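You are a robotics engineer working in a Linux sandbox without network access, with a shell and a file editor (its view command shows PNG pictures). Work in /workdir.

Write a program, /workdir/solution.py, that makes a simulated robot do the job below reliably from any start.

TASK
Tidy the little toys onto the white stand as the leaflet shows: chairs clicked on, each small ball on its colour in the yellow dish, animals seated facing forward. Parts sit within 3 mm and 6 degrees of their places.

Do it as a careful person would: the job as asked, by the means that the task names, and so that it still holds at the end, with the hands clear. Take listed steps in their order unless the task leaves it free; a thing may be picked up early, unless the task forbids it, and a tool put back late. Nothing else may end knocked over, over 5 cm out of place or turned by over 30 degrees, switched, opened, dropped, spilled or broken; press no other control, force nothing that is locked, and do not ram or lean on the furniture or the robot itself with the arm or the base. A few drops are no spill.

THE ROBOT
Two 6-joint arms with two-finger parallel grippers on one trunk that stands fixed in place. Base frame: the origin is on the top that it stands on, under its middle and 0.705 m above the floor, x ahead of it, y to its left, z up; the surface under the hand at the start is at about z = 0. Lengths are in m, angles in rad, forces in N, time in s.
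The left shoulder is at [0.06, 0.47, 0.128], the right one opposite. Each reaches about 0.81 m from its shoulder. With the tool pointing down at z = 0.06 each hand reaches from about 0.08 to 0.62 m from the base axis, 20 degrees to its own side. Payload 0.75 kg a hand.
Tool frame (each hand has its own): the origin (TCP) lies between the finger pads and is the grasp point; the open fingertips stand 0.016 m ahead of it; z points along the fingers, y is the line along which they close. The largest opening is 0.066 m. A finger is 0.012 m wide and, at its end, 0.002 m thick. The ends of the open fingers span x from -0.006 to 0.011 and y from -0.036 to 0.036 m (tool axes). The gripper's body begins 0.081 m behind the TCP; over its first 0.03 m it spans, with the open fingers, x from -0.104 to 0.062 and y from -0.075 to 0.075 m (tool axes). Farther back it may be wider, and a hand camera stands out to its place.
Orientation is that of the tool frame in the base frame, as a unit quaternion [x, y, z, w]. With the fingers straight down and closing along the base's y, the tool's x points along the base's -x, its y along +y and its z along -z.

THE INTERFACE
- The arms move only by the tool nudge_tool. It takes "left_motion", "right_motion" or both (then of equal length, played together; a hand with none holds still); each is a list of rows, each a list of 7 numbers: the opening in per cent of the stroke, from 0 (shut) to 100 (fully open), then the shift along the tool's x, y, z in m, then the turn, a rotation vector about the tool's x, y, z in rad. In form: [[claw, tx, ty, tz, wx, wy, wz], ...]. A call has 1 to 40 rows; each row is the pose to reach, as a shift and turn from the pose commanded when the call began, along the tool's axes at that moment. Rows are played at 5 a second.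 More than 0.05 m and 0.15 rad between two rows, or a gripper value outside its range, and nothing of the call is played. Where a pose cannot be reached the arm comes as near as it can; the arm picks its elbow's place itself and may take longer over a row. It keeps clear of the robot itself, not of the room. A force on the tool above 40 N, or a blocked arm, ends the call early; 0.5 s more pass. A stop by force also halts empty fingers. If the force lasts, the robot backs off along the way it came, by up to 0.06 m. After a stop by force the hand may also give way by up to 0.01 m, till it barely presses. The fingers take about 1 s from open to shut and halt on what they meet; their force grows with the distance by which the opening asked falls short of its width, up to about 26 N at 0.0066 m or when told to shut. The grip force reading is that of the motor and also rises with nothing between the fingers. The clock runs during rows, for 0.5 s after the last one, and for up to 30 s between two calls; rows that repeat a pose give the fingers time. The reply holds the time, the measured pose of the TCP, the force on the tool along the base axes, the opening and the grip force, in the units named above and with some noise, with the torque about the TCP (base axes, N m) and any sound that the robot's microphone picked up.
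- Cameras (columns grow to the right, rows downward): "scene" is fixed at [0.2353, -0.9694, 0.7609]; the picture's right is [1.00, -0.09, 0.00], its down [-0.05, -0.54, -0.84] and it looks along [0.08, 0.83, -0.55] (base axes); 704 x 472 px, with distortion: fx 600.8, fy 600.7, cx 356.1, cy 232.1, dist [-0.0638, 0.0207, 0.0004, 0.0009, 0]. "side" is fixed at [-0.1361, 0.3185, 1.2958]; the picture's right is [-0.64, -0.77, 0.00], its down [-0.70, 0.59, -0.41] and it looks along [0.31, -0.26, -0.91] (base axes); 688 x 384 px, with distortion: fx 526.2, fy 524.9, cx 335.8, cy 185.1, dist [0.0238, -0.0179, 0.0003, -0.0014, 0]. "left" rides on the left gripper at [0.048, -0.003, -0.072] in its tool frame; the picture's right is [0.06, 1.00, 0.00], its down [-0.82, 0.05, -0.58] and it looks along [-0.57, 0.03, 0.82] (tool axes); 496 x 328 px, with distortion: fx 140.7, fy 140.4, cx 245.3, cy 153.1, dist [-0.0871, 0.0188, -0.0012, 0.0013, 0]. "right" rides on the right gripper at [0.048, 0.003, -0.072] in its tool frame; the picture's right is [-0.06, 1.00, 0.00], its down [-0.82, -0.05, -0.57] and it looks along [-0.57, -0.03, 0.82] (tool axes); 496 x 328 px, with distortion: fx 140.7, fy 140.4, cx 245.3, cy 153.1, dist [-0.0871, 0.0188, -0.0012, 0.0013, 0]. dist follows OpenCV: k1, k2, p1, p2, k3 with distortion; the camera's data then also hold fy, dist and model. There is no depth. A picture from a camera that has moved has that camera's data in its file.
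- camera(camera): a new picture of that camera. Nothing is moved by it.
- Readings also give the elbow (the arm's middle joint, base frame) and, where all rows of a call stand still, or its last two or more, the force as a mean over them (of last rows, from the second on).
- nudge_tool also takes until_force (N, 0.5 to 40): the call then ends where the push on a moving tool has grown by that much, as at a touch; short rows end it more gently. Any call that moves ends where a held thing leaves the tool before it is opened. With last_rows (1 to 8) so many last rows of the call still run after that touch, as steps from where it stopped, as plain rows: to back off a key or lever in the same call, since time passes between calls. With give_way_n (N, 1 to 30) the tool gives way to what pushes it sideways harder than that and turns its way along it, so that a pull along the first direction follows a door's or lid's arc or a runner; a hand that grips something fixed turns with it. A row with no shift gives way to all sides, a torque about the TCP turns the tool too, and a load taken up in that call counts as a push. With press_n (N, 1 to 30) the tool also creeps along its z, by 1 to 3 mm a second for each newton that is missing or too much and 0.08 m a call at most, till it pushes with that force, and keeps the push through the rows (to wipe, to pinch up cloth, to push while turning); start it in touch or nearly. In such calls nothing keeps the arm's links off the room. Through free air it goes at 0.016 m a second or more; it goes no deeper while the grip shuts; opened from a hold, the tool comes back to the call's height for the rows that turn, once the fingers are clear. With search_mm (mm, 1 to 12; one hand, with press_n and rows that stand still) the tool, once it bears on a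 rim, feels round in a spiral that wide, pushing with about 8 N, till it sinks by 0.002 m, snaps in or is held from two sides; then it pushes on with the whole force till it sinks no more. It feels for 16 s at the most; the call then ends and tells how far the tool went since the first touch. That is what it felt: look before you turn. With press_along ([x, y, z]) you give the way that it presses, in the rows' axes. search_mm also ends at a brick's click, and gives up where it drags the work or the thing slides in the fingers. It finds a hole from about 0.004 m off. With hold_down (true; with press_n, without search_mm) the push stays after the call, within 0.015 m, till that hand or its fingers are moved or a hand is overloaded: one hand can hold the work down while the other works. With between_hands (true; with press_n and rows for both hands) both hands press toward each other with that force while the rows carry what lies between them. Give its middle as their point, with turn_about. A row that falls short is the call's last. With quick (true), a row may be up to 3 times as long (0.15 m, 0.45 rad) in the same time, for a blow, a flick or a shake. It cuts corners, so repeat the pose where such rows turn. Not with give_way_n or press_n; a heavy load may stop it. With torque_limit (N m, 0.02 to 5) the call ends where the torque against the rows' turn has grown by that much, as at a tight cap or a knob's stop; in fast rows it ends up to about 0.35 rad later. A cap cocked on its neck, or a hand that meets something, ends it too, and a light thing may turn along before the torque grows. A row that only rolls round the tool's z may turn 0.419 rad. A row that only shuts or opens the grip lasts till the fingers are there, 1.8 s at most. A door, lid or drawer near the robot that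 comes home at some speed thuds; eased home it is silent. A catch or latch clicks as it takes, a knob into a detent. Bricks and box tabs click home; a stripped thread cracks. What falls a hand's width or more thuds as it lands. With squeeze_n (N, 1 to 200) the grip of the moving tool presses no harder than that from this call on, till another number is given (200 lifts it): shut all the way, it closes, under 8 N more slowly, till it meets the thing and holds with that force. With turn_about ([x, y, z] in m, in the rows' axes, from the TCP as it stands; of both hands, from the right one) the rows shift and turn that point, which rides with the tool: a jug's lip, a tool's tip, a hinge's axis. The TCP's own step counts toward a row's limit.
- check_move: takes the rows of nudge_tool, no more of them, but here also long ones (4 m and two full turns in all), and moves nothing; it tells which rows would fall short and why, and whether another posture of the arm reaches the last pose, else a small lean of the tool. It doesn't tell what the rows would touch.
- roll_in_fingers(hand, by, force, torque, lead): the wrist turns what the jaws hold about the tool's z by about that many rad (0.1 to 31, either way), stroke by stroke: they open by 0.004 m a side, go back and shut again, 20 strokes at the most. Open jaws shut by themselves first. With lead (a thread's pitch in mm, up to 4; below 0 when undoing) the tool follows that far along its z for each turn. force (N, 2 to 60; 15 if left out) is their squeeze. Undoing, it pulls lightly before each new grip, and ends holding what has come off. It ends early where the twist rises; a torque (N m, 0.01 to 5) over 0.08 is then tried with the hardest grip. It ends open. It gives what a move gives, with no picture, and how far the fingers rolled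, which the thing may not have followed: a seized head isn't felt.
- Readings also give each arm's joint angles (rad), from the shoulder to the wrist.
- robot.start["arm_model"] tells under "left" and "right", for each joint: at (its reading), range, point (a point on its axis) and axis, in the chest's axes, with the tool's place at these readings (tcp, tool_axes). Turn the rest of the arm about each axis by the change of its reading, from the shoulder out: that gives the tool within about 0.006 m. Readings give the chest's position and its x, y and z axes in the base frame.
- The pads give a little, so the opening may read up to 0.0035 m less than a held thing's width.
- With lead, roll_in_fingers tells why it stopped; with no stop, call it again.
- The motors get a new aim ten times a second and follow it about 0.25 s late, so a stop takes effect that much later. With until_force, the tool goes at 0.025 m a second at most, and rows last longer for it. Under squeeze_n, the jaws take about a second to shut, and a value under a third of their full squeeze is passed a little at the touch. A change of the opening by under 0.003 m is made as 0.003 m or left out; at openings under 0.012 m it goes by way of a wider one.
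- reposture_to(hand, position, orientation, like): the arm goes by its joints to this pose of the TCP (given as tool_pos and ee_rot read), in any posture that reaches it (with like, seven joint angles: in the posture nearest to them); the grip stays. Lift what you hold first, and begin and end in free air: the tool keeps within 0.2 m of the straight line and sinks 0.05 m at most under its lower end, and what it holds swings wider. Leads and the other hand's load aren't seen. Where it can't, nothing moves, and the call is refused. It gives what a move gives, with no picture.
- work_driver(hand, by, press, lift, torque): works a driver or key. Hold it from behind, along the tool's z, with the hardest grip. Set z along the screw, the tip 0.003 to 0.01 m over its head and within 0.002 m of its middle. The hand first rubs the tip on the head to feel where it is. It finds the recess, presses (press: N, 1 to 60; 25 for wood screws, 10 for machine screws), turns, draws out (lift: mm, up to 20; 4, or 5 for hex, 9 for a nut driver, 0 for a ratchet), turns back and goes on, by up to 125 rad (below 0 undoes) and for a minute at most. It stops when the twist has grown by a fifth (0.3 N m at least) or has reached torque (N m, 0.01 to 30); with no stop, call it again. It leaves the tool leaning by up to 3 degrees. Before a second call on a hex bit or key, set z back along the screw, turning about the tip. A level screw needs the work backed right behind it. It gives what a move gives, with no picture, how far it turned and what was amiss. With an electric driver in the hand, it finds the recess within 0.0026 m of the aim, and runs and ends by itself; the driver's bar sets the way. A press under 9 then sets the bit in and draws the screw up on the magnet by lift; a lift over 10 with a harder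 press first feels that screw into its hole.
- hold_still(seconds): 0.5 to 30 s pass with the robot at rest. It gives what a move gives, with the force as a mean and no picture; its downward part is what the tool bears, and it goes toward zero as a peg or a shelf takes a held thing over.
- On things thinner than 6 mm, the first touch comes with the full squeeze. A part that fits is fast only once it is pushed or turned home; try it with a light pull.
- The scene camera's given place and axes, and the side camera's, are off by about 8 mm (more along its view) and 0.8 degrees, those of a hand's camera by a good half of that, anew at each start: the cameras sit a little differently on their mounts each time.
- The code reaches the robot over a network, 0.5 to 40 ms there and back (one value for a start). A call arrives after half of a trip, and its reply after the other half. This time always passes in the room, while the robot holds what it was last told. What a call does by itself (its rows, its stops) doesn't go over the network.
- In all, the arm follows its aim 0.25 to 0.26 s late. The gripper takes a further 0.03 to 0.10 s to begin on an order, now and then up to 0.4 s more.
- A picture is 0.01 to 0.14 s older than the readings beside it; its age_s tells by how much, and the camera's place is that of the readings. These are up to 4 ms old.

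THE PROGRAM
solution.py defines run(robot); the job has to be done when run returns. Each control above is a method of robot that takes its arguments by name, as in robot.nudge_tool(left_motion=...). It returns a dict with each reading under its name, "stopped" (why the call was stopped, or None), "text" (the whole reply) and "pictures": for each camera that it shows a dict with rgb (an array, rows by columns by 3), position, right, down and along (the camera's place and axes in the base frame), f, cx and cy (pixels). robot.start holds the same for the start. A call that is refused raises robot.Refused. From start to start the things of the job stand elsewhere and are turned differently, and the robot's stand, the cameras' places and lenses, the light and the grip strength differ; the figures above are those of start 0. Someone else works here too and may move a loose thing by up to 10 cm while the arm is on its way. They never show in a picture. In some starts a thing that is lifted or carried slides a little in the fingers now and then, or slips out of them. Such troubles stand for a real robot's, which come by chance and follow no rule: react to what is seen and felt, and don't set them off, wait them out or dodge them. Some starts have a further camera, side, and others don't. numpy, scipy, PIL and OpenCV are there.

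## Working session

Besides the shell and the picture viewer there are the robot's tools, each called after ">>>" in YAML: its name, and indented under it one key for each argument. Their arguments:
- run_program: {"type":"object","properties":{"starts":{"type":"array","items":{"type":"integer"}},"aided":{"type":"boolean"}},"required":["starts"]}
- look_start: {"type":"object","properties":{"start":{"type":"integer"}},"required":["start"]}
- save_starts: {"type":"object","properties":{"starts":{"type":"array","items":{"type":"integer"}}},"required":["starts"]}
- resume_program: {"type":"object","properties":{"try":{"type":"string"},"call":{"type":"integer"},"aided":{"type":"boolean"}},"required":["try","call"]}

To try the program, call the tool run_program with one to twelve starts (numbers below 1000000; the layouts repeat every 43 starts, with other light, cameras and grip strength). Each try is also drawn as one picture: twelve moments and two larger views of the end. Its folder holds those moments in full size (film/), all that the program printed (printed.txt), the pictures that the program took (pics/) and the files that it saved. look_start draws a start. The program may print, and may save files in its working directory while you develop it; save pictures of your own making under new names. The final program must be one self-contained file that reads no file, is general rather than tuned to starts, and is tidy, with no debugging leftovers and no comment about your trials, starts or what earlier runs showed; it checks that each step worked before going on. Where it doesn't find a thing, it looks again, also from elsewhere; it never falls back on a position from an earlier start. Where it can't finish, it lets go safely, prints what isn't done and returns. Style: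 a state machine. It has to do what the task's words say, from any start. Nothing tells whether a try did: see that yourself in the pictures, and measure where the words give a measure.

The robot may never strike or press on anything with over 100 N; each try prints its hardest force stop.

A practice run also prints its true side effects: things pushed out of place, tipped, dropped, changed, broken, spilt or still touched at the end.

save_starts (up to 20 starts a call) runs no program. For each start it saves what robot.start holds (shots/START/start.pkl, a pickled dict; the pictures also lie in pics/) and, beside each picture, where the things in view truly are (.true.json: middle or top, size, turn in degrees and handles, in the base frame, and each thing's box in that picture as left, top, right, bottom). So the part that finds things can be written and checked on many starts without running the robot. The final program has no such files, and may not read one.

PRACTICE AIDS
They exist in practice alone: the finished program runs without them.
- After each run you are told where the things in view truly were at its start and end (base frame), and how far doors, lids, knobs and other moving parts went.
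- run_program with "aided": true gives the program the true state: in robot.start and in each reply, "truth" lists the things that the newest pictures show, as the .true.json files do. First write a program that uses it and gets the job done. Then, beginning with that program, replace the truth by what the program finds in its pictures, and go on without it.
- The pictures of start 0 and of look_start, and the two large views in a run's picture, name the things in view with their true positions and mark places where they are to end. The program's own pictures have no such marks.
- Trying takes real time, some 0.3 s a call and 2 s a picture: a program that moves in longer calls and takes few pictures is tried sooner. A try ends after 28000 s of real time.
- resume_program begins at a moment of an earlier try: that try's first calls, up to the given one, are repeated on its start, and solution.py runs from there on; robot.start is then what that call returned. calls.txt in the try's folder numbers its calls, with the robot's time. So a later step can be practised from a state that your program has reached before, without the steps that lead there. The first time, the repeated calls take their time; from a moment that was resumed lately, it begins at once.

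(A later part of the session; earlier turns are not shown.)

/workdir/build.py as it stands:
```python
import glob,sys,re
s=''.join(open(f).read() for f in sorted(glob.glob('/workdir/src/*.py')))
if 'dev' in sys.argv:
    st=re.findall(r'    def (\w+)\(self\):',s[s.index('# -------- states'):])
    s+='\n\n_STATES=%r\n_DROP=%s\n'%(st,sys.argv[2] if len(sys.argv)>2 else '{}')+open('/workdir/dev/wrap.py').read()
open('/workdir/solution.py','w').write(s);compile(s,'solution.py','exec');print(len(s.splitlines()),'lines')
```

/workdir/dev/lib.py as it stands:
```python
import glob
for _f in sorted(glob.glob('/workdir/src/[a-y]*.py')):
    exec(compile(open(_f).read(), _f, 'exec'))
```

```bash
cd /workdir && cat src/d_vision.py src/e_arm.py
```

```text
# ---------------------------------------------------------------- pictures

FAR = 9.0


def chromaticity(rgb):
    total = rgb.sum(-1) + 3.0
    return (rgb[..., 0] - rgb[..., 1]) / total, ((rgb[..., 0] + rgb[..., 1]) / 2 - rgb[..., 2]) / total, total / 3


def colour_fit(name, a, b, blur=0.0):
    """Density of a colour at the chromaticity (a, b)."""
    a0, b0, a1, b1, width = COLOURS[name]
    length = np.hypot(a1 - a0, b1 - b0)
    along = np.clip(((a - a0) * (a1 - a0) + (b - b0) * (b1 - b0)) / length ** 2, 0, 1)
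    variance = width ** 2 + blur ** 2
    miss = ((a - a0 - along * (a1 - a0)) ** 2 + (b - b0 - along * (b1 - b0)) ** 2) / variance
    return (1 + miss / 8) ** -5 / (6.3 * variance + 2.5 * np.sqrt(variance) * length)


def white_balanced(rgb):
    """The picture with the gains that bring its whites and its wood to their known colours."""
    sample = cv2.resize(rgb, (62, 41), interpolation=cv2.INTER_AREA).reshape(-1, 3)
    sample = sample[sample.sum(1) > np.percentile(sample.sum(1), 45)]
    red, blue = [grid.ravel() for grid in np.meshgrid(np.linspace(-0.2, 0.14, 18), np.linspace(-0.16, 0.3, 24))]
    gains = np.exp(np.c_[red, 0 * red, blue]).astype(np.float32)
    a, b, _ = chromaticity(sample[None] * gains[:, None])
    score = np.log(colour_fit("white", a, b + 0.01) + colour_fit("wood", a, b) + 5).mean(1)
    return rgb * gains[np.argmax(score - 2 * red ** 2 - 2 * (blue - 0.05) ** 2)]


class View:
    """A picture with its lens, the camera's pose and the chance of each colour at each pixel."""

    def __init__(self, picture):
        rgb = white_balanced(picture["rgb"].astype(np.float32))
        self.size = np.array(rgb.shape[1::-1])
        self.focal = np.array([picture["f"], picture.get("fy", picture["f"])])
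        self.centre = np.array([picture["cx"], picture["cy"]])
        self.dist = np.array(picture.get("dist", np.zeros(5)), float)
        axes = Rotation.from_matrix(np.c_[picture["right"], picture["down"], picture["along"]]).as_matrix()
        self.frame = pose(picture["position"], axes)
        self.riders = []  # what rides with the camera: shapes and their poses in its frame
        a, b, level = chromaticity(cv2.GaussianBlur(rgb, (0, 0), 0.6))
        bright = np.percentile(level, 97)
        self.ycc = cv2.cvtColor(rgb / bright, cv2.COLOR_RGB2YCrCb) * np.float32([1, 2.2, 2.2])
        chance = np.stack([colour_fit(name, a, b, 0.7 / level) for name in COLOURS], -1)
        dark = 1 / (1 + np.exp(np.clip((level / bright - 0.27) / 0.04, -30, 30)))
        black = chance[..., :2].sum(-1) * dark
        chance[..., :2] *= 1 - dark[..., None]
        chance = np.dstack([chance, black, np.full_like(black, 0.3)])
        self.chance = (chance / chance.sum(-1, keepdims=True)).astype(np.float32)

    def reduced(self, scale):
        """The same view with fewer pixels, if the scale is under one."""
        if scale > 0.95:
            return self
        view = copy.copy(self)
        view.ycc, view.chance = [cv2.resize(cv2.GaussianBlur(layers, (0, 0), 0.5 * np.sqrt(scale ** -2 - 1)), None,
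                                            fx=scale, fy=scale) for layers in (self.ycc, self.chance)]
        view.size = np.array(view.ycc.shape[1::-1])
        view.focal, view.centre = self.focal * scale, (self.centre + 0.5) * scale - 0.5
        return view

    def _distort(self, xy):
        k1, k2, p1, p2, k3 = self.dist
        x, y = xy[..., 0], xy[..., 1]
        r2 = x * x + y * y
        gain = 1 + r2 * (k1 + r2 * (k2 + r2 * k3))
        return np.stack([x * gain + 2 * p1 * x * y + p2 * (r2 + 2 * x * x),
                         y * gain + p1 * (r2 + 2 * y * y) + 2 * p2 * x * y], -1)

    def project(self, points):
        local = (points - self.frame[:3, 3]) @ self.frame[:3, :3]
        limit = 1.3 * self.size.max() / self.focal[0] / 2
        xy = np.clip(local[..., :2] / np.maximum(local[..., 2:], 1e-4), -limit, limit)
        return self._distort(xy) * self.focal + self.centre

    def rays(self, pixels):
        seen = (np.asarray(pixels, float) - self.centre) / self.focal
        xy = seen.copy()
        for _ in range(8):
            xy += 0.9 * (seen - self._distort(xy))
        return unit(np.c_[xy, np.ones(len(xy))]) @ self.frame[:3, :3].T

    def inside(self, pixels, margin=3):
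        return ((pixels > margin) & (pixels < self.size - 1 - margin)).all(-1)

    def trace(self, pixels, things):
        """Depth, face, colour and number of the thing (shape and pose) that each pixel shows."""
        rays, count = self.rays(pixels), len(pixels)
        depth, face = np.full(count, np.inf), np.full(count, -1)
        colour, owner = np.full(count, ANY), np.full(count, -1)
        for index, (shape, frame) in enumerate([*things, *[(shape, self.frame @ at) for shape, at in self.riders]]):
            far, part = shape.cast(apply(inverse(frame), self.frame[:3, 3]), rays @ frame[:3, :3])
            hit = far < depth
            depth[hit], face[hit], owner[hit] = far[hit], part[hit], index
            colour[hit] = shape.colours[part[hit] // FACES]
        return depth, face, colour, owner

    def depths(self, things, veiled=BLACK):
        """A coarse picture of the distance to the things, a little widened; zero on the hand and the veiled colour."""
        columns, rows = np.meshgrid(*[np.arange(1, size, 3) for size in self.size])
        depth, _, colour, _ = self.trace(np.c_[columns.ravel(), rows.ravel()], things)
        depth = np.where(np.isin(colour, (BLACK, veiled)), 0, np.minimum(depth, FAR)).reshape(rows.shape)
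        depth[rows > 0.65 * self.size[1]] = 0
        return cv2.resize(cv2.erode(depth, np.ones((3, 3))), tuple(self.size), interpolation=cv2.INTER_NEAREST)

    def nearest(self, pixels):
        """Rows and columns of the nearest pixels."""
        return tuple(np.moveaxis(np.clip(np.rint(pixels), 0, self.size - 1).astype(int), -1, 0)[::-1])

    def chance_of(self, colours, pixels):
        """Chance of the given colours at the nearest pixels; zero for 'any'."""
        return self.chance[(*self.nearest(pixels), colours)] * (colours != ANY)

    def shows(self, point):
        """Whether the point is in the picture and not behind the hand."""
        pixel = self.project(point[None])
        return bool(self.inside(pixel, 6)[0] and pixel[0, 1] < 0.6 * self.size[1] and self.trace(pixel, [])[3][0] < 0)


class Outline:
    """The visible edges of a shape in a view, with the colours to be expected on both sides."""

    def __init__(self, view, shape, frame, others=()):
        self.view = view
        eye = view.frame[:3, 3]
        bevelled, self.tangents, self.weight, self.points = shape.contour(apply(inverse(frame), eye))
        self.index = np.arange(len(self.points))
        pixels, normals = self.place(frame)
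        steps = np.minimum(norm(np.diff(pixels, axis=0, prepend=pixels[:1]), axis=1), 1.5)
        keep = (np.diff(np.cumsum(steps) // 1.5, prepend=0) > 0) & view.inside(pixels)
        pixels, normals = pixels[keep], normals[keep]
        self._keep(keep)
        probes = pixels + np.array([-1.8, -0.5, 0.5, 1.8])[:, None, None] * normals
        depth, face, colour, owner = [column.reshape(4, -1) for column in
                                      view.trace(probes.reshape(-1, 2), [(shape, frame), *others])]
        distance = norm(apply(frame, self.points) - eye, axis=1)
        slack = 0.7 * MM + 1.2 * distance / view.focal[0]
        with np.errstate(invalid="ignore"):
            step = (face[1] != face[2]) | (owner[1] != owner[2]) | (abs(depth[1] - depth[2]) > 2 * slack)
        own = ((owner[1:3] == 0) & (abs(depth[1:3] - distance) < 6 * slack)).any(0)
        covered = ((owner > 0) & (depth < distance - 2 * slack)).any(0)
        visible = step & own & ~covered & (depth[1:3].max(0) > distance - slack)
        self.colours = colour[1:3]
        self.weight = self.weight * np.where((colour[0] == colour[1]) & (colour[2] == colour[3]), 1, 0.4)
        self.colours = self.colours[:, visible]
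        self._keep(visible)
        self.points = bevelled[self.index]

    def _keep(self, keep):
        self.points, self.tangents = self.points[keep], self.tangents[keep]
        self.weight, self.index = self.weight[keep], self.index[keep]

    def place(self, frame):
        pixels = self.view.project(apply(frame, self.points))
        along = unit(self.view.project(apply(frame, self.points + 1e-4 * self.tangents)) - pixels)
        return pixels, along[:, ::-1] * [1, -1]

    def measure(self, frame, reach):
        """Looks along each normal for the edge: its pixel, the normal and the trust in it."""
        view, (pixels, normals) = self.view, self.place(frame)
        steps = np.arange(-reach - 3, reach + 3.1, 0.5)
        track = pixels[:, None] + steps[:, None] * normals[:, None]
        aside = 0.8 * normals[:, None, ::-1] * [1, -1]
        profile = sum(cv2.remap(view.ycc, (track + k * aside).astype(np.float32), None, cv2.INTER_CUBIC,
                                borderMode=cv2.BORDER_REPLICATE) for k in (-1, 0, 1)) / 3
        first, second = [view.chance_of(colour[:, None], track) for colour in self.colours]
        side = first - second
        side = side[:, :-2] + side[:, 1:-1] + side[:, 2:]
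        drop = (side[:, 1:-9] - side[:, 9:-1]) / 3
        slope = profile[:, 2:] - profile[:, :-2]
        jump = unit(profile[:, 2:-2][:, 6:] - profile[:, 2:-2][:, :-6])[:, 1:-1]
        before, here, after = [(slope[:, k:k + jump.shape[1]] * jump).sum(-1) for k in (4, 5, 6)]
        steps = steps[6:-6]
        contrast = here / (profile[:, 6:-6, 0] + 0.15)
        known = (drop > 0.3) & (self.colours[0] != self.colours[1])[:, None]
        plain = (abs(steps) <= 1.5) & (reach <= 2.5) & (drop > -0.3) & (contrast > 0.035)
        score = np.sqrt(np.maximum(contrast, 0)) * np.exp(-(steps / reach) ** 2 / 1.5)
        score *= ((here >= before) & (here > after)) * np.where(known, 0.5 + drop, 0.2 * plain)
        rows, best = np.arange(len(pixels)), score.argmax(1)
        before, here, after = before[rows, best], here[rows, best], after[rows, best]
        shift = steps[best] + np.clip(0.25 * (before - after) / (before - 2 * here + after - 1e-9), -0.3, 0.3)
        trust = (score[rows, best] > 0) * np.where(known[rows, best], 1, 0.35)
        return pixels + shift[:, None] * normals, normals, trust * np.minimum(1, contrast[rows, best] / 0.12)


class Fit:
    """A shape's pose fitted to its edges in one or more views, and how well it agrees with them."""

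    def __init__(self, views, shape, start, prior, others=(), reaches=(6, 4, 2.5, 2, 2), expected=None):
        self.frame, self.information = start, np.zeros((6, 6))
        self.count = self.support = 0.0
        expected = start if expected is None else expected
        for reach in reaches:
            outlines = [Outline(view, shape, self.frame, others) for view in views]
            outlines = [outline for outline in outlines if len(outline.points) > 3]
            if not outlines:
                self.count = self.support = 0.0
                return
            marks = [outline.measure(self.frame, reach) for outline in outlines]
            weight = np.concatenate([outline.weight * mark[2] for outline, mark in zip(outlines, marks)])
            for scale in (reach / 2, reach / 3, reach / 4, reach / 4):
                rows = [self._rows(outline, *mark[:2]) for outline, mark in zip(outlines, marks)]
                miss, slopes = [np.concatenate(column) for column in zip(*rows)]
                robust = weight / (1 + (miss / scale) ** 2 / 2) ** 2
                self.information = (slopes.T * robust) @ slopes / max(1.0, scale) ** 2
                pull = slopes.T @ (robust * miss) / max(1.0, scale) ** 2 - prior @ offset(self.frame, expected)
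                self.frame = moved(self.frame, np.linalg.solve(self.information + prior, pull))
        clear = np.concatenate([outline.weight * (outline.colours[0] != outline.colours[1]) for outline in outlines])
        self.count = robust.sum()
        self.support = (clear * (weight > 0) / (1 + (miss / 0.7) ** 4)).sum() / (clear.sum() + 3)

    def _rows(self, outline, marks, normals):
        points = apply(self.frame, outline.points)
        pixels = outline.view.project(points)
        slope = np.stack([((outline.view.project(points + 1e-5 * axis) - pixels) * normals).sum(1) / 1e-5
                          for axis in np.eye(3)], 1)
        return ((marks - pixels) * normals).sum(1), np.c_[slope, np.cross(points - self.frame[:3, 3], slope)]


# ---------------------------------------------------------------- arms

class Chain:
    """Kinematics of an arm. Joints: heading, shoulder, elbow, forearm roll, wrist pitch, wrist roll."""

    def __init__(self, start, side):
        model = start["arm_model"][side]
        _, shoulder, _, elbow, _, wrist, _ = np.array(model["point"])
        self.shoulder = shoulder + start["chest position"]
        self.upper, self.fore, self.hand = norm(elbow - shoulder), norm(wrist - elbow), norm(model["tcp"] - wrist)
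        ahead = np.cross(model["axis"][1], UP)
        self.crook = np.arctan2((elbow - shoulder) @ ahead, (elbow - shoulder)[2]) - model["at"][1]
        self.low, self.high = np.array(model["range"])[[0, 1, 3, 4, 5, 6]].T

    def forward(self, joints):
        heading, shoulder, elbow, forearm, pitch, roll = np.moveaxis(joints, -1, 0)
        upper = about(2, heading) @ about(1, shoulder + self.crook)
        fore = about(2, heading) @ about(1, shoulder + elbow)
        tool = fore @ about(2, forearm) @ about(1, pitch) @ about(2, roll)
        return pose(self.shoulder + self.upper * upper[..., 2] + self.fore * fore[..., 2] + self.hand * tool[..., 2], tool)

    def backward(self, frames, least_bend=0.0):
        """The joints for tool poses; the elbow keeps its least bend for those out of reach."""
        wrist = frames[..., :3, 3] - self.hand * frames[..., :3, 2] - self.shoulder
        heading, far = np.arctan2(wrist[..., 1], wrist[..., 0]), norm(wrist, axis=-1)
        bend = np.arccos(np.clip((far ** 2 - self.upper ** 2 - self.fore ** 2) / (2 * self.upper * self.fore), -1, 1))
        bend = np.maximum(bend, least_bend)
        upper = np.arccos(wrist[..., 2] / far) - np.arctan2(self.fore * np.sin(bend),
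                                                            self.upper + self.fore * np.cos(bend))
        rest = np.swapaxes(about(2, heading) @ about(1, upper + bend), -1, -2) @ frames[..., :3, :3]
        return np.stack([heading, upper - self.crook, bend + self.crook, np.arctan2(rest[..., 1, 2], rest[..., 0, 2]),
                         np.arccos(np.clip(rest[..., 2, 2], -1, 1)), np.arctan2(rest[..., 2, 1], -rest[..., 2, 0])], -1)

    def slopes(self, joints, rider):
        """How each joint shifts and turns a pose that rides with the tool."""
        frames = self.forward(joints + np.vstack([np.zeros(6), 1e-5 * np.eye(6)])) @ rider
        return offset(frames[1:], frames[0]).T / 1e-5

    def within_reach(self, joints):
        return np.clip(joints, self.low + 0.02, self.high - 0.02)

    def room(self, joints):
        """The least angle by which the joints stay inside their working ranges, and the elbow over the table."""
        low = np.maximum(self.low, [-np.pi, -np.pi, self.crook + 0.3, -1.5, 0.3, -np.pi])
        high = np.minimum(self.high, [np.pi, np.pi, np.pi, 1.5, np.pi, np.pi])
        outward = np.sin(joints[..., 1] + self.crook) * np.sin(joints[..., 0]) * np.sign(self.shoulder[1])
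        return np.minimum(np.minimum(joints - low, high - joints).min(-1), 2 * (0.33 - outward))


class Stopped(Exception):
    """A move ended early."""


class Arm:
    """An arm with its calibration, moved so that its joints' friction is made up for."""

    FRICTION = np.array([2.5, 20.0, 6.5, 2.0, 4.0, 3.5]) * 1e-3
    STROKE = 66 * MM

    def __init__(self, robot, side):
        self.robot, self.side, self.chain = robot, side, Chain(robot.start, side)
        self.bias = np.zeros(6)
        self.correct(np.zeros(18))
        self.opening, self.heard, self.adrift = self.STROKE, "", False
        self.read(robot.start)
        self.command = self.reading

    def correct(self, errors):
        """Takes on errors of the joints' readings, of the arm's foot and of the tool's place on the wrist."""
        self.offsets = errors[:6]
        self.base, self.trim = moved(np.eye(4), errors[6:].reshape(2, 6))

    def read(self, reply):
        self.reply, self.gap = reply, reply[self.side + "_finger_gap"]
        self.heard += str(reply.get("heard", ""))
        self.force = np.array(reply[self.side + "_ft_force"])
        self.reading = pose(reply[self.side + "_tool_pos"], Rotation.from_quat(reply[self.side + "_ee_rot"]).as_matrix())
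        self.joints = self.chain.backward(self.reading)

    @property
    def tool(self):
        return self.tool_at(self.joints)

    def tool_at(self, joints):
        return self.base @ self.chain.forward(joints + self.offsets) @ self.trim

    def joints_for(self, frames, least_bend=0.0):
        return wrap(self.chain.backward(inverse(self.base) @ frames @ inverse(self.trim), least_bend) - self.offsets)

    def nudge(self, steps, **options):
        rows = [[100 * self.opening / self.STROKE, *map(float, step)] for step in steps]
        self.read(self.robot.nudge_tool(**{self.side + "_motion": rows}, **options))

    def send(self, commands):
        """Plays joint commands as rows of tool poses, in as many rows and calls as their limits ask for."""
        frames = [self.command]
        for frame in self.chain.forward(np.array(commands)):
            last, step = frames[-1], offset(frame, frames[-1])
            count = int(max(norm(step[:3]) / 0.048, norm(step[3:]) / 0.145)) + 1
            frames += [moved(last, step * (index + 1) / count) for index in range(count)]
        frames = np.array(frames[1:])
        while len(frames):
            rows = []
            for step in inverse(self.command) @ frames[:40]:
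                if norm(turn_of(step)) > 2.8 or abs(turn_of(step)[:2]).max() > 1.4:
                    break
                rows.append(offset(step, np.eye(4)))
            self.nudge(rows)
            self.command, frames = frames[len(rows) - 1], frames[len(rows):]
            if self.reply["stopped"] or "out of reach" in self.reply["text"] or not is_near(self.reading, self.command, 70, 10):
                self.command, self.adrift = self.reading, True
                raise Stopped

    def follow(self, path, gain=0.8):
        """Moves through a list of joint angles, takes the strain off the joints and learns their sag by the gain."""
        if self.adrift:
            self.anchor()
        sense, turning, commands = np.zeros(6), self.joints, []
        path = self.chain.within_reach(path)
        for joints in path:
            sense = np.where(abs(joints - turning) > 0.7e-3, np.sign(joints - turning), sense)
            turning = np.where((joints - turning) * sense > 0, joints, turning)
            commands.append(joints + self.bias + sense * self.FRICTION)
        self.send(commands + [commands[-1]] * 2 + [path[-1] + self.bias])
        self.bias = np.clip(self.bias + np.where(sense, gain, gain > 0) * (path[-1] - self.joints), -0.03, 0.03)

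    def paced(self, path, pace=0.03):
        """The path in even rows, easing in and out."""
        steps = offset(self.tool_at(path[1:]), self.tool_at(path[:-1]))
        rows = np.r_[0, np.cumsum(np.maximum(norm(steps[:, :3], axis=1) / pace, norm(steps[:, 3:], axis=1) / 0.105) + 1e-9)]
        count = int(1.3 * rows[-1]) + 1
        share = np.arange(1, count + 1) / count
        share -= 0.25 * np.sin(2 * np.pi * share) / (2 * np.pi)
        return np.array([np.interp(share * rows[-1], rows, joint) for joint in path.T]).T

    def go(self, target, pace=0.03):
        """Moves along the straight line to a tool pose nearby."""
        line = moved(self.tool, np.linspace(0, 1, 9)[:, None] * offset(target, self.tool))
        self.follow(self.paced(self.joints_for(line), pace))

    def settle(self, target, rider, level, tries):
        """Whether a pose that rides with the tool gets to where the tool's target would put it, within the level miss.

        The last millimetres are left to the shoulder and the wrist.
        """
        for left in range(tries, -1, -1):
            miss = offset(target @ rider, self.tool @ rider)
            there = norm(miss[:2]) < level and abs(miss[2]) < MM and norm(miss[3:5]) < 1.5 * DEG > 2 * abs(miss[5])
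            if there or not left:
                return there
            if norm(miss[:3]) > 5 * MM or norm(miss[3:5]) > 1.3 * DEG:
                self.go(target, 0.01)
                continue
            weight = np.array([1, 1, 0.6, 0.02, 0.02, 0.05])
            slopes = self.chain.slopes(self.joints + self.offsets, rider)[:, [1, 3, 4, 5]]
            step = np.zeros(6)
            step[[1, 3, 4, 5]] = np.linalg.lstsq(slopes * weight[:, None], miss * weight, rcond=None)[0]
            self.follow([self.joints + step * (abs(step) > [0, 1.5e-3, 0, 1e-3, 1e-3, 6e-3])], 0.4)

    def push(self, target):
        """Moves slowly toward a pose that something may bar."""
        self.follow(self.paced(self.joints_for(np.array([self.tool, target])), 0.003), 0)

    def grip(self, opening, rows=7):
        """Stops pushing where the tool is, and moves the fingers."""
        self.opening = opening
        self.send([self.joints + self.bias] * rows)

    def feel(self):
        """Presses straight down, feeling about for the hole that its load is to sink into."""
        self.nudge(np.zeros((2, 6)), press_n=10, search_mm=3, press_along=(-self.tool[2, :3]).tolist())
        self.command = self.reading

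    def anchor(self):
        """Makes the commanded pose known again after a stop."""
        place, facing, joints = [self.reply[self.side + key] for key in ("_tool_pos", "_ee_rot", "_joint angles")]
        with contextlib.suppress(self.robot.Refused):
            reply = self.robot.reposture_to(hand=self.side, position=place, orientation=facing, like=joints)
            self.command, self.adrift = self.reading, False
            self.read(reply)
```

```bash
cd /workdir && cat src/f_hand.py src/g_terrain.py src/h_parts.py; cat dev/f3.py dev/plans.py dev/wrap.py
```

```text
DOWN = np.diag([-1.0, 1.0, -1.0])


def hand_balls(opening):
    """Balls (centre and radius, in the tool's frame) that cover the hand."""
    tips = [(8.6, 0, 16.5, 0), (8.6, 2, 16.5, 0), (3.6, 2, 16.5, 0), (-1.4, 2, 16.5, 0), (-1.4, 0, 16.5, 0)]
    roots = [(26, 4, -44, 0), (24, 27, -39, 0), (-2, 26, -47, 0), (-28, 25, -56, 0), (-28, 7, -56, 0)]
    knuckle = [(x, 15, z, 13) for x, z in ((16, -50), (0, -56), (-16, -62), (13, -68), (0, -74), (-14, -76))]
    finger = np.vstack([*np.linspace(tips, roots, 7), knuckle]) + (0, opening / MM / 2, 0, 0)
    body = [(0, y, -111, 30) for y in (-45, -15, 15, 45)] + [(0, 0, -150, 42), (0, 0, -200, 45)]
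    camera_and_motor = [(48, 0, -86, 18), (45, 0, -112, 20), (-45, 0, -120, 25), (-80, 0, -116, 28)]
    return np.vstack([finger, finger * (1, -1, 1, 1), body, camera_and_motor]) * MM


class Hand(Arm):
    """An arm with the camera on its gripper."""

    def __init__(self, robot, side):
        super().__init__(robot, side)
        self.load = self.held = None  # the part in the fingers, and its pose in the tool's frame
        view, fingers = View(robot.start["pictures"][side]), finger_shape(self.gap)
        view.frame = inverse(self.reading) @ view.frame
        fits = [Fit([view], fingers, pose(9 * MM * (np.array(shift) - 1)), spread(5, 5, 0.3, 0.3),
                    reaches=(14, 10, 6, 4, 2.5, 2), expected=np.eye(4)) for shift in np.ndindex(3, 3, 3)]
        self.mount = inverse(max(fits, key=lambda fit: fit.count).frame) @ view.frame

    def balls(self):
        if self.load is None:
            return hand_balls(self.opening)
        points = apply(self.held, self.load.points)
        return np.vstack([hand_balls(self.gap), np.c_[points, np.zeros(len(points))]])

    def view_of(self, reply):
        view = View(reply["pictures"][self.side])
        view.hand, view.joints = self, self.joints
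        view.riders.append((finger_shape(self.gap), inverse(self.mount)))
        return self.placed(view)

    def placed(self, view):
        view.tool = self.tool_at(view.joints)
        view.frame = view.tool @ self.mount
        return view

    def look(self):
        view = self.view_of(self.robot.camera(camera=self.side))
        if self.load is not None:
            self.load.frame = view.tool @ self.held
        return view

    def viewpoints(self, point, ranges, leans):
        """Tool poses, all around, from which the camera sees the point clear of the fingers."""
        bearing, lean, yaw, far = [values.ravel() for values in np.meshgrid(
            np.arange(12) * 30 * DEG, np.multiply(leans, DEG), np.arange(12) * 30 * DEG, ranges)]
        rotation = about(2, bearing) @ about(1, lean) @ about(2, yaw - bearing) @ DOWN
        return pose(point, rotation) @ pose(-self.mount[:3, 3] - far[:, None] * unit(UP - 0.12 * AHEAD))


class Calibration:
    """Estimates the errors of both arms, with the stand's place, from sightings of the stand."""

    DEVIATIONS = np.r_[np.array([0.5, 0.5, 0.5, 5, 5, 5]) * DEG, deviations(3, 3, 0.2, 0.6), deviations(1.2, 1.2, 0.3, 0.1)]

    def __init__(self, hands):
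        self.hands, self.sightings = hands, {hand: [] for hand in hands}
        self.stand, self.misses = None, np.zeros(0)

    def add(self, view, fit):
        doubt = 0.3 * np.linalg.inv(fit.information + spread(30, 30, 10, 10)) + np.diag(deviations(0.15, 0.15, 0.07, 0.07) ** 2)
        self.sightings[view.hand].append((view.joints, inverse(view.tool) @ fit.frame, np.linalg.inv(np.linalg.cholesky(doubt))))
        if self.stand is None:
            self.stand = pose(fit.frame[:3, 3] * (1, 1, 0), yaw=yaw_of(fit.frame))
            self.unknowns = np.r_[np.zeros(36), self.stand[:2, 3] / MM, yaw_of(fit.frame) / DEG]

    def is_sound(self):
        """Whether both hands have seen the stand often enough, and always at the same place."""
        return min(map(len, self.sightings.values())) >= 4 and np.percentile(norm(self.misses, axis=1), 85) < 15

    def _residuals(self, unknowns):
        self.stand, misses = pose((*unknowns[36:38] * MM, 0), yaw=unknowns[38] * DEG), []
        for hand, errors in zip(self.hands, unknowns[:36].reshape(2, 18)):
            hand.correct(errors * self.DEVIATIONS)
            if self.sightings[hand]:
                joints, seen, weights = map(np.array, zip(*self.sightings[hand]))
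                misses.append((weights @ offset(hand.tool_at(joints) @ seen, self.stand)[..., None])[..., 0])
        self.misses = np.vstack(misses)
        return np.r_[self.misses.ravel(), unknowns[:36]]

    def solve(self):
        self.unknowns = least_squares(self._residuals, self.unknowns, loss="soft_l1", f_scale=2, max_nfev=40).x
        self._residuals(self.unknowns)


# ---------------------------------------------------------------- keeping clear

def unexplored_ground():
    """Heights to reckon with before the table has been seen; more of them far from the robot."""
    return np.where(FINE.robot, 0.4, 0.14 + np.maximum(FINE.xy[..., 0] - 0.45, 0))


def explored_ground(views, things):
    """Heights to reckon with, with mounds where the views show neither table nor things; and where it is smooth."""
    points, plain, strange, rough, seen = FINE.points(8 * MM), 0, 0.5, 5.0, 5.0
    for view in views:
        pixels, far = view.project(points), norm(points - view.frame[:3, 3], axis=1)
        table = (view.chance[..., COLOUR["wood"]] + view.chance[..., BLACK])[view.nearest(pixels)]
        depth, weight = view.depths(things)[view.nearest(pixels)], view.inside(pixels) / far ** 4
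        plain = plain + weight * np.where(depth == FAR, table, 0.1 * (depth > 0.12))
        strange = strange + weight * (depth == FAR) * (1 - table)
        sharp, soft = [cv2.GaussianBlur(view.ycc[..., 0], (0, 0), blur)[view.nearest(pixels)] for blur in (0.8, 2.5)]
        rough = rough + weight * (depth == FAR) * abs(sharp - soft) / (soft + 0.02)
        seen = seen + weight * (depth == FAR)
    taken = (strange > plain).reshape(FINE.shape).astype(np.uint8)
    taken = cv2.morphologyEx(cv2.morphologyEx(taken, cv2.MORPH_OPEN, FINE.disc(5 * MM)), cv2.MORPH_CLOSE, FINE.disc(12 * MM))
    inward = cv2.distanceTransform(taken, cv2.DIST_L2, 5) * FINE.pitch
    heights = np.where(inward > 0, np.minimum(15 * MM + 2.2 * inward, unexplored_ground() + 0.06), 5 * MM)
    smooth = cv2.blur((rough / seen).reshape(FINE.shape), (3, 3)) < 0.06
    return np.where(FINE.robot, 0.4, heights), smooth & (inward == 0)


class Terrain:
    """Everything on the table as columns, between walls to both sides, with the distance to them from any point."""

    LEVEL, TOP = 4 * MM, 0.26

    def __init__(self, heights, things, walls):
        heights, self.walls = heights.copy(), walls
        for shape, frame in things:
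            middle = apply(frame, shape.middle)
            near = norm(FINE.xy - middle[:2], axis=-1) < shape.radius
            eye = middle * (1, 1, 0) + FAR * UP
            rays = unit(np.c_[FINE.xy[near], np.full(near.sum(), middle[2])] - eye)
            depth, _ = shape.cast(apply(inverse(frame), eye), rays @ frame[:3, :3])
            heights[near] = np.maximum(heights[near], FAR + depth * rays[:, 2])
        self.heights, layers = heights, [np.zeros(FINE.shape, np.float32)]
        for level in np.arange(self.LEVEL, self.TOP, self.LEVEL):
            aside = cv2.distanceTransform((heights < level).astype(np.uint8), cv2.DIST_L2, 5)
            layers.append(np.minimum(np.maximum(np.minimum(aside, 200) - 0.5, 0) * FINE.pitch, layers[-1] + self.LEVEL))
        self.layers = np.array(layers, np.float32)

    def distance(self, points):
        level = np.clip(points[..., 2] / self.LEVEL, 0, len(self.layers) - 1).astype(int)
        cells = FINE.cells(points)
        return np.min([self.layers[(level, *cells)] + np.maximum(points[..., 2] - self.TOP, 0) + self.LEVEL / 2,
                       points[..., 2] - self.heights[cells], self.walls - abs(points[..., 1])], 0)

    def clearance(self, frames, balls):
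        """The least distance of the balls that ride with each of the frames."""
        return (self.distance(apply(frames, balls[:, :3])) - balls[:, 3]).min(-1)


def route(hand, goal, terrain, balls, margin=20 * MM):
    """Joint angles up, across and down to the goal pose, at the least height that keeps the margin."""
    start, choices = hand.tool, []
    for level in max(start[2, 3], goal[2, 3]) + np.arange(0, 0.24, 0.015):
        rise, fall = [hand.joints_for(shifted(end, np.linspace(0, max(level - end[2, 3], 0), 8)[:, None] * UP), 0.35)
                      for end in (start, goal)]
        across = np.linspace(*hand.chain.within_reach([rise[-1], fall[-1]]), 40)
        path = hand.chain.within_reach(np.vstack([hand.joints, rise[1:], across, fall[:0:-1], hand.joints_for(goal)]))
        clear = terrain.clearance(hand.tool_at(path), balls)
        wanted = np.minimum(np.repeat([clear[0], margin, clear[-1]], [8, 40, 8]), margin)
        choices.append((norm(np.maximum(wanted - clear, 0)) + 0.03 * level, path))
    return min(choices, key=lambda choice: choice[0])[1]


# ---------------------------------------------------------------- the parts

PAD = np.array([3.6, 0, 16.5]) * MM  # between the middles of the fingertips' ends


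class Thing:
    """Something to be found by a patch of its colour."""

    patch = np.zeros(3)  # the middle of that patch
    width = 0.0          # its radius
    resting = 3 * MM     # the usual height of the origin
    turns = 24           # headings worth trying in a search
    grain = 0.1 * MM     # the finest detail that its model has right
    steady = 0.0         # keeps a fit from turning where a turn doesn't show

    def __init__(self, name, shape, colour):
        self.name, self.shape, self.colour, self.frame = name, shape, COLOUR[colour], None
        self.yaws = np.arange(self.turns) * 2 * np.pi / self.turns
        self.reach = norm(self.patch - shape.middle) + 1.15 * shape.radius


class Stand(Thing):
    """The stand, with the given parts on their seats."""

    patch, width, resting, turns = np.array([*DISH_PEG, STAND_TOP]) * MM, 30 * MM, 0.0, 36

    def __init__(self, parts=()):
        super().__init__("stand", Assembly(stand_shape(), [(part.shape, part.seat[:3, 3]) for part in parts]), "yellow")
        self.width = max([self.width, *[part.width for part in parts]])


class Part(Thing):
    """Something to be gripped and put on its seat, a pose on the stand."""

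    pinch = np.zeros(3)  # the point that the fingers close on
    depth = 0.0          # how far the fingertips reach past it
    sink = 0.0           # how much deeper they may go once they are lined up
    gap = opening = 0.0  # between the fingers: holding it, and on the way to it
    rise = 50 * MM       # from the grip to where the fingertips are well above it
    peg = 0.0            # the height of the peg that it goes on
    crosswise = 0.0      # the cost of a grip from front to back
    play = 2.0           # how far from its seat it may be seen (mm)

    def __init__(self, name, shape, colour, seat, base=None):
        super().__init__(name, shape, colour)
        self.seat, self.base = pose(np.array(seat) * MM), base
        self.seated, self.tries = False, 0
        heading, lean = [values.ravel() * DEG for values in np.meshgrid(np.arange(0, 360, 10), np.arange(-48, 49, 6))]
        self.grips = pose(self.pinch, about(2, heading) @ about(1, lean) @ DOWN) @ pose(self.depth * UP - PAD)
        self.grip_costs = self.crosswise * np.cos(heading) ** 4
        self.points = shape.points[ConvexHull(shape.points).vertices]


class Chair(Part):
    patch, width = 20 * MM * UP, 28 * MM
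    pinch, crosswise = 13 * MM * UP, 0.1
    gap, opening, peg = 55 * MM, 66 * MM, 10.7 * MM

    def __init__(self, colour):
        super().__init__(colour + " chair", chair_shape(colour), colour, (*CHAIR_PEGS[colour], STAND_TOP))


class Dish(Part):
    patch, width = 10 * MM * UP, 60 * MM
    pinch, sink, gap, opening, rise, peg = 8 * MM * UP, 1.5 * MM, 26 * MM, 37 * MM, 40 * MM, 15.3 * MM

    def __init__(self):
        super().__init__("dish", dish_shape(), "yellow", (*DISH_PEG, STAND_TOP))


class Ball(Part):
    width, resting, turns, grain, steady = 22 * MM, 27 * MM, 1, 2.4 * MM, spread(1e3, 1e3, 1e-3, 1e-3)
    depth, gap, opening = 9 * MM, 43 * MM, 60 * MM

    def __init__(self, colour, dish):
        seat = (*np.add(DISH_PEG, CUPS[colour]), STAND_TOP + BALL_SEAT)
        super().__init__(colour + " ball", ball_shape(colour), colour, seat, dish)


class Animal(Part):
    patch, width = np.array([0, 3, 35]) * MM, 20 * MM
    pinch, depth, crosswise, play = np.array([0, 3.2, 53.3]) * MM, 9 * MM, 0.6, 1.4
    gap, opening, rise = 34 * MM, 56 * MM, 62 * MM

    def __init__(self, name, fur, features, chair):
        seat = chair.seat[:3, 3] / MM + (0, -3.75, SEAT_TOP)
        super().__init__(name, animal_shape(fur, features), fur, seat, chair)


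def leaflet_parts():
    """The parts in the leaflet's order."""
    blue, red, dish = Chair("blue"), Chair("red"), Dish()
    return [blue, red, dish, *[Ball(colour, dish) for colour in CUPS],
            Animal("rabbit", "white", RABBIT, blue), Animal("bear", "brown", BEAR, red)]


def awkwardness(hand, frames, terrain, part, margin=1.0):
    """The cost of tool poses at a part: infinite where they are out of reach or touch something, by the margin."""
    room = np.minimum(*[hand.chain.room(hand.joints_for(shifted(frames, UP * lift))) for lift in (0, part.rise)])
    clear = terrain.clearance(frames, hand_balls(part.opening))
    lean, slant = np.pi - tilt_of(frames), abs(frames[..., 2, 1])
    cost = lean ** 2 + 3 * slant + 0.04 / np.clip(room, 0.01, 0.4) + 2 * MM / np.clip(clear, 1e-4, 15 * MM)
    fine = (room > 0.04 * margin) & (clear > (4 * margin - 2) * MM) & (lean < (66 - 10 * margin) * DEG)
    return np.where(fine & (slant < 0.5 - 0.15 * margin), cost, np.inf)
import sys;sys.path.insert(0,'/workdir/dev')
from f1 import *
from multiprocessing import Pool
C=finds()
def ref(c):
    g=[(s,F) for d in C if d['run']==c['run'] and d['name']==c['name'] for F,s,n in d['fits'] if good(c,F) and n>120]
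    return max(g,key=lambda x:x[0])[1] if g else None
def one(i):
    c=C[i];V=views(c);p=TH[c['name']];R=ref(c);t=time.process_time();fits=tumbled_fits(p,V,others(c),1);t=time.process_time()-t
    o='%d %s %s'%(i,c['run'][4:],c['name'])
    if not fits:return False,o+' none',None
    f=fits[0];ok=good(c,f.frame) and (R is None or is_near(f.frame,R,8,15))
    if R is not None:
        A=Surroundings(p,nearest_views(V,apply(R,p.patch)),apply(R,p.patch),p.reach+12*MM,others(c));o+=' agree true %.2f found %.2f off %s'%(A.agreement(R),A.agreement(f.frame),offset(f.frame,R)/U)
    return ok,o+' %s %.2f/%d %.1fs'%('ok' if ok else 'BAD',f.score,f.count,t),(picture(c,f.frame,200)+picture(c,R,200)[:1] if R is not None and not ok else None)
if __name__=='__main__':
    I=[i for i,c in enumerate(C) if 'ball' not in c['name'] and c['truth'][data.NAMES[c['name']]]['tilt']>5 and (len(c['views'])>3 or norm(true_centre(c)-c['place'])<.2)]
    R=Pool(2).map(one,I,2)
    for ok,o,_ in R:
        if not ok:print(o)
    print(sum(r[0] for r in R),'of',len(R),R[1][1])
    ims=[i for r in R if r[2] for i in r[2]][:24]
    if ims:sheet(ims,'/workdir/v/p.png',6)
"""Plans on the true layouts, without the robot."""
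import sys;sys.path.insert(0,'/workdir/dev')
from off import *
for s in map(int,sys.argv[1:]):
    r=Rb();r.start=data.start(s);T=data.things(s);J=Job(r);J.use=lambda h:setattr(J,'hand',h)
    J.ground=np.where(FINE.robot,.4,.005);J.smooth=~FINE.robot
    for n,t in T.items():
        if n not in data.NAMES.values() and 'tray' not in n:
            M=inverse(data.tpose(t));q=apply(M,FINE.points(0)).reshape(*FINE.shape,3);m=(abs(q[...,:2])<np.array(t['size'][:2])/2).all(-1);J.ground[m]=np.maximum(J.ground[m],t['foot_top_z'][1])
    J.stand.frame=data.tpose(T[data.NAMES['stand']]);out=[]
    for p in J.parts:p.frame=data.tpose(T[data.NAMES[p.name]]) if data.NAMES[p.name] in T else None
    for p in J.parts:
        J.part=p;o=p.name[0]+p.name.split()[-1][0]
        for k in range(3):
            if p.frame is None:o+='?';break
            if J.plan()!=J.approach:o+=' NONE';break
            o+=' %s%.0f'%(J.hand.side[0],180-tilt_of(J.grip)/DEG)
            if J.stopover is None:break
            p.frame=J.stopover
        else:o+=' LOOP'
        p.frame,p.seated=J.seat(p),True;out.append(o)
    print(s,' | '.join(out),flush=True)
"""Logs states and fits of the job; appended to the program in practice."""
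import pickle,time,json,traceback
np.set_printoptions(precision=1,suppress=True,linewidth=220)
_U=np.array([MM,MM,MM,DEG,DEG,DEG]);_OUT=open('notes.txt','w');_J={'ev':[]}
_N={'stand':'white toy stand','dish':'little yellow dish','red chair':'little red chair','blue chair':'little blue chair','pink ball':'small pink spiky ball','blue ball':'small blue spiky ball','green ball':'small green spiky ball','bear':'little brown bear','rabbit':'little white rabbit'}
def _note(*a):print(*a,file=_OUT,flush=True)
class _Rec:
    def __init__(s,robot):s.r=robot;s.start=robot.start;s.Refused=robot.Refused;s.log=[];s.truth={};s.clock=0;s.seen(robot.start)
    def seen(s,r):
        for x in r.get('truth',[]):
            o=s.truth.get(x['name']);j=_J.get('job')
            if o and j and (norm(np.subtract(o['centre'],x['centre']))>.0025) and not any(h.load is not None and _N[h.load.name]==x['name'] for h in j.hands) and not(j.part and _N[j.part.name]==x['name'] and _J['state'] in('release',)):_note('   MOVED',len(s.log),x['name'],o['centre'],x['centre'],x.get('yaw'),x.get('tilt'))
            s.truth[x['name']]=x
        s.clock=r.get('clock',s.clock)
    def __getattr__(s,n):
        def f(**k):
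            try:r=getattr(s.r,n)(**k)
            except s.Refused as e:_note('   REFUSED',n,e);raise
            s.log.append((n,k,r));s.seen(r)
            if 'out of reach' in r['text']:_note('   call',len(s.log),'REACH',[l for l in r['text'].split('\n') if 'out of reach' in l])
            if r.get('heard') or r.get('stopped'):_note('   call',len(s.log),'HEARD',r.get('heard'),'STOPPED',r.get('stopped'))
            return r
        return f
def _tp(t):
    M=pose(t['centre'],yaw=t['yaw']*DEG)
    if 'ball' not in t['name']:M[2,3]=t['foot_top_z'][0]
    return M
def _rel(j,p):
    T=j.robot.truth
    if _N[p.name] not in T or _N['stand'] not in T:return ''
    t=T[_N[p.name]];M=inverse(_tp(T[_N['stand']])@p.seat)@_tp(t)
    return 'TRUE %s'%(M[:3,3]*1e3)+('' if 'ball' in p.name else ' yaw %.0f tilt %s'%(yaw_of(M)/DEG,t['tilt']))
def _est(j,p,F):
    M=inverse(j.seat(p))@F;return 'EST %s'%(offset(M,np.eye(4))/_U)
def _state(n):
    f=getattr(Job,n)
    def g(s):
        _J['state']=n
        if n!='choose':_note('%s %s %s call %d t %.0f'%(n.upper(),s.part.name if s.part else '',s.hand.side if s.hand else '',len(s.robot.log),s.robot.clock))
        if n in('find','find_stand','retry','recover','let_go'):_J['ev'].append(n+':'+(s.part.name if s.part else ''))
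        r=f(s)
        if n=='plan' and s.grip is not None:_note('   grip lean %.0f head %.0f stopover %s'%(180-tilt_of(s.grip)/DEG,np.arctan2(-s.grip[0,1],s.grip[1,1])/DEG,None if s.stopover is None else s.stopover[:3,3]*1e3))
        if n=='carry' and s.stopover is not None:_note('   to stopover',s.stopover[:3,3]*1e3)
        if n=='grasp':_note('   gap %.1f'%(s.hand.gap*1e3))
        if n=='survey':_note('   missing',[p.name for p in s.parts if p.frame is None])
        if n=='find' and s.part.frame is not None:_note('   found at',s.part.frame[:3,3]*1e3,'tilt %.0f'%(tilt_of(s.part.frame)/DEG),{k:v for k,v in s.robot.truth.get(_N[s.part.name],{}).items() if k in('centre','yaw','tilt')})
        return r
    setattr(Job,n,g)
for _n in _STATES:_state(_n)
_bf=best_fit
def best_fit(thing,views,others,start,*a,**k):
    f=_bf(thing,views,others,start,*a,**k);j=_J['job'];st=_J['state']
    if st not in('survey','find') or (f.score>.36 and thing.name!='stand'):_note('   fit %s sc %.2f sup %.2f n %d'%(thing.name,f.score,f.support,f.count),offset(f.frame,start)/_U if st not in('survey','find','release','review') else (f.frame[:3,3]*1e3,round(tilt_of(f.frame)/DEG)) if st in('survey','find') else '',_est(j,thing,f.frame)+' '+_rel(j,thing) if st in('release','review','lower') and thing.name!='stand' else '')
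    return f
_ss=Job.sees_stand
def _s(s,v):
    o=s.stand.frame;r=_ss(s,v);d=offset(s.stand.frame,o)/_U
    if not r or abs(d[:3]).max()>1.2:_note('   stand',r,d)
    return r
Job.sees_stand=_s
_so=Calibration.is_sound
def _s2(s):
    _note('   sightings',[len(x) for x in s.sightings.values()],np.sort(norm(s.misses,axis=1)));return _so(s)
Calibration.is_sound=_s2
_pu=Arm.push
def _p(s,t):
    e=offset(s.tool,t)/_U;r=_pu(s,t);_note('   push from',e,'to',offset(s.tool,t)/_U,'f',s.force);return r
Arm.push=_p
_fe=Arm.feel
def _p3(s):
    j=_J['job'];_J['ev'].append('feel:'+j.part.name);_fe(s);_note('   FEEL to',offset(s.tool,j.target())/_U,[l for l in s.reply['text'].split('\n') if 'first touch' in l or 'stopped' in l])
Arm.feel=_p3
_se=Arm.settle
def _p2(s,t,*a):
    n=len(s.robot.log);r=_se(s,t,*a);_note('   settle',r,len(s.robot.log)-n,offset(s.tool@a[0],t@a[0])/_U);return r
Arm.settle=_p2
_tr=Job.travel
def _t(s,goal):
    h=s.hand
    if h.load is not None and _J['state']=='carry' and _DROP.get(h.load.name):
        share=_DROP[h.load.name].pop(0)
        path=h.paced(route(h,goal,s.terrain(),h.balls()),0.015);n=max(int(share*len(path)),1)
        h.follow(path[:n]);h.opening=h.load.opening;h.send([path[min(n+k,len(path)-1)]+h.bias for k in(2,4,6)]);h.grip(0);_note('   DROPPED');raise Stopped('dropped')
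    _tr(s,goal)
Job.travel=_t
def run(robot):
    robot=_Rec(robot);t=time.time();j=None
    if _DROP.get('random'):
        g=np.random.default_rng(int(robot.start['pictures']['left']['rgb'].sum()))
        for n in g.choice(list(_N)[1:],_DROP.pop('random'),False,np.array([3,2,2,1,1,1,3,3])/16):_DROP[str(n)]=[round(g.uniform(.15,.9),2)]
        _note('DROPS',_DROP)
    try:
        _J['state']='';j=Job(robot);_J['job']=j;j.run()
    except BaseException:_note(traceback.format_exc());raise
    finally:
        for p in j.parts if j else ():_note('FINAL',p.name,'tries',p.tries,p.seated,_rel(j,p))
        _note('EVENTS',_J['ev'])
        _note('END real %.0f s, cpu %.0f s, clock %.0f'%(time.time()-t,time.process_time(),robot.clock));pickle.dump(dict(log=robot.log,start=robot.start),open('log.pkl','wb'))
```

```bash
cd /workdir && python build.py && cat dev/e8.py dev/f1.py dev/off.py && ls runs | tail -40 | tr '\n' ' '
```

```text
1662 lines
import sys;sys.path.insert(0,'/workdir/dev')
from off import *
for run in sys.argv[1:]:
    try:r,H,cal,stand,V,T=survey(run)
    except (AttributeError,FileNotFoundError):r,H,cal,stand,V,T=survey(run,70)
    C=cal.stand@inverse(data.tpose(T['white toy stand']));things=[(stand.shape,stand.frame)];out=[]
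    for p in sorted(leaflet_parts(),key=lambda p:-p.width):
        tp=C@data.tpose(T[data.NAMES[p.name]]);fits=upright_fits(p,V,things,RESTING)
        good=[f for f in fits if is_near(f.frame,tp,12,12 if 'ball' not in p.name else 999)];bad=[f for f in fits if f not in good]
        out.append('%s %s|%s'%(p.name,*['%.2f(%.2f)'%(likeliest(g).score,likeliest(g).support) if g else '--' for g in(good,bad)]))
        f=likeliest(fits,.35)
        if f:things.append((p.shape,f.frame))
    print(run,'  '.join(out),flush=True)
import sys;sys.path.insert(0,'/workdir/dev')
from cases import *
def finds(pat='*'):return [c for f in sorted(glob.glob('/workdir/runs/%s/finds.pkl'%pat)) for c in pickle.load(open(f,'rb'))]
def middle(n):p=TH[n].shape.points;return (p.min(0)+p.max(0))/2*[0,0,1]
def true_centre(c):
    T=c['truth'];return apply(c['stand']@inverse(data.tpose(T['white toy stand'])),np.array(T[data.NAMES[c['name']]]['centre']))
def good(c,F):
    t=c['truth'][data.NAMES[c['name']]]
    return norm(apply(F,middle(c['name']))-true_centre(c))<8*MM and ('ball' in c['name'] or abs(tilt_of(F)/DEG-t['tilt'])<10)
if __name__=='__main__':
  for i,c in enumerate(finds()):
    t=c['truth'][data.NAMES[c['name']]];tc=true_centre(c)
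    print(i,c['run'][4:],c['views'][0]['call'],c['name'],len(c['views']),'tilt',t.get('tilt'),'off %.0f'%(norm(tc-c['place'])*1e3) if len(c['views'])<4 else 'sweep','ground %.0f'%(c['ground'][FINE.cells(tc)]*1e3),' '.join('%s%.2f/%d'%('*'*bool(good(c,F)),s,n) for F,s,n in c['fits'][:5]))
import sys,time,pickle;sys.path.insert(0,'/workdir/dev')
from lib import *
import data
from cls import *
np.set_printoptions(precision=1,suppress=True,linewidth=190)
U=np.array([MM,MM,MM,DEG,DEG,DEG])
class Rb:pass
def load(run):
    D=pickle.load(open('/workdir/runs/'+run+'/log.pkl','rb'));r=Rb();r.start=D['start'];r.log=D['log'];return r
def draw(view,items,sc=3,crop=True):
    im=cv2.resize(rgb(view.pic),None,fx=sc,fy=sc,interpolation=cv2.INTER_CUBIC);allp=[]
    for k,(sh,fr) in enumerate(items):
        o=Outline(view,sh,fr,items[:k]+items[k+1:])
        if len(o.points)<3:continue
        px,_=o.place(fr);m,_,t=o.measure(fr,2)
        if k==0:allp=px
        for a,b,w in zip(px,m,t):
            cv2.circle(im,tuple(np.rint(((a+.5)*sc-.5)*4).astype(int)),3,(0,255,0) if w>0 and norm(a-b)<.7 else (255,0,255),-1,cv2.LINE_AA,2)
    if crop and len(allp):
        c=(allp.min(0)+allp.max(0))/2*sc;h=int(np.ptp(allp,axis=0).max()*sc/2*1.25)+6
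        im=cv2.getRectSubPix(im,(2*h,2*h),(float(c[0]),float(c[1])))
    return im
def sheet(ims,path,cols,size=None):
    ims=[cv2.resize(i,size,interpolation=cv2.INTER_AREA if i.shape[0]>size[1] else cv2.INTER_CUBIC) if size else i for i in ims]
    while len(ims)%cols:ims.append(ims[0]*0)
    cv2.imwrite(path,np.vstack([np.hstack(ims[i:i+cols]) for i in range(0,len(ims),cols)]))
def views_of(r,H,n=999):
    """yields (call number, view) for each hand picture"""
    c=0
    for i,(name,k,rep) in enumerate(r.log):
        if name=='camera':
            c+=1
            if c>n:return
            v=H[k['camera']].view_of(rep);v.pic=rep['pictures'][k['camera']];v.truth={t['name']:t for t in rep.get('truth',[])};v.call=i+1
            yield v
        elif 'clock' in rep:
            for h in H.values():h.read(rep)
def n_survey(run):
    import re
    t=open('/workdir/runs/'+run+'/notes.txt').read();return int(re.search(r'\n(?:PLAN|FIND) .*? call (\d+)',t).group(1))
def survey(run,n=None,hook=None):
    r=load(run);H={s:Hand(r,s) for s in('left','right')};cal=Calibration(list(H.values()));stand=Stand();V=[];T={t['name']:t for t in r.start.get('truth',[])}
    last=n_survey(run) if n is None else n;r.views=views_of(r,H)
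    ncam=sum(e[0]=='camera' for e in r.log[:last])
    for _ in range(ncam):
        v=next(r.views);T.update(v.truth);V.append(v);f=None
        if hook:hook(v)
        if cal.stand is not None and not v.shows(cal.stand[:3,3]):continue
        if cal.stand is not None and cal.sightings[v.hand]:f=Fit([v],stand.shape,cal.stand,spread(20,15,6,10),(),(12,8,5,3,2))
        if f is None or f.support<.7:f=likeliest(upright_fits(stand,[v],[],spread(20,15,6,10),(12,8,5,3,2)))
        if f and f.support>.7 and f.count>120:cal.add(v,f);cal.solve()
    for v in V:v.hand.placed(v)
    stand.frame=cal.stand
    return r,H,cal,stand,V,T
019_start39 019_start4 019_start5 019_start7 020_start10 020_start12 020_start13 020_start14 020_start16 020_start17 020_start25 020_start37 020_start5 020_start6 020_start8 020_start9 021_start14 022_start6 023_start18 023_start19 023_start20 023_start21 023_start22 023_start24 023_start26 023_start28 023_start29 023_start31 023_start32 023_start6 024_start0 024_start33 024_start34 024_start35 024_start36 024_start38 024_start40 024_start41 024_start42 024_start54 
```

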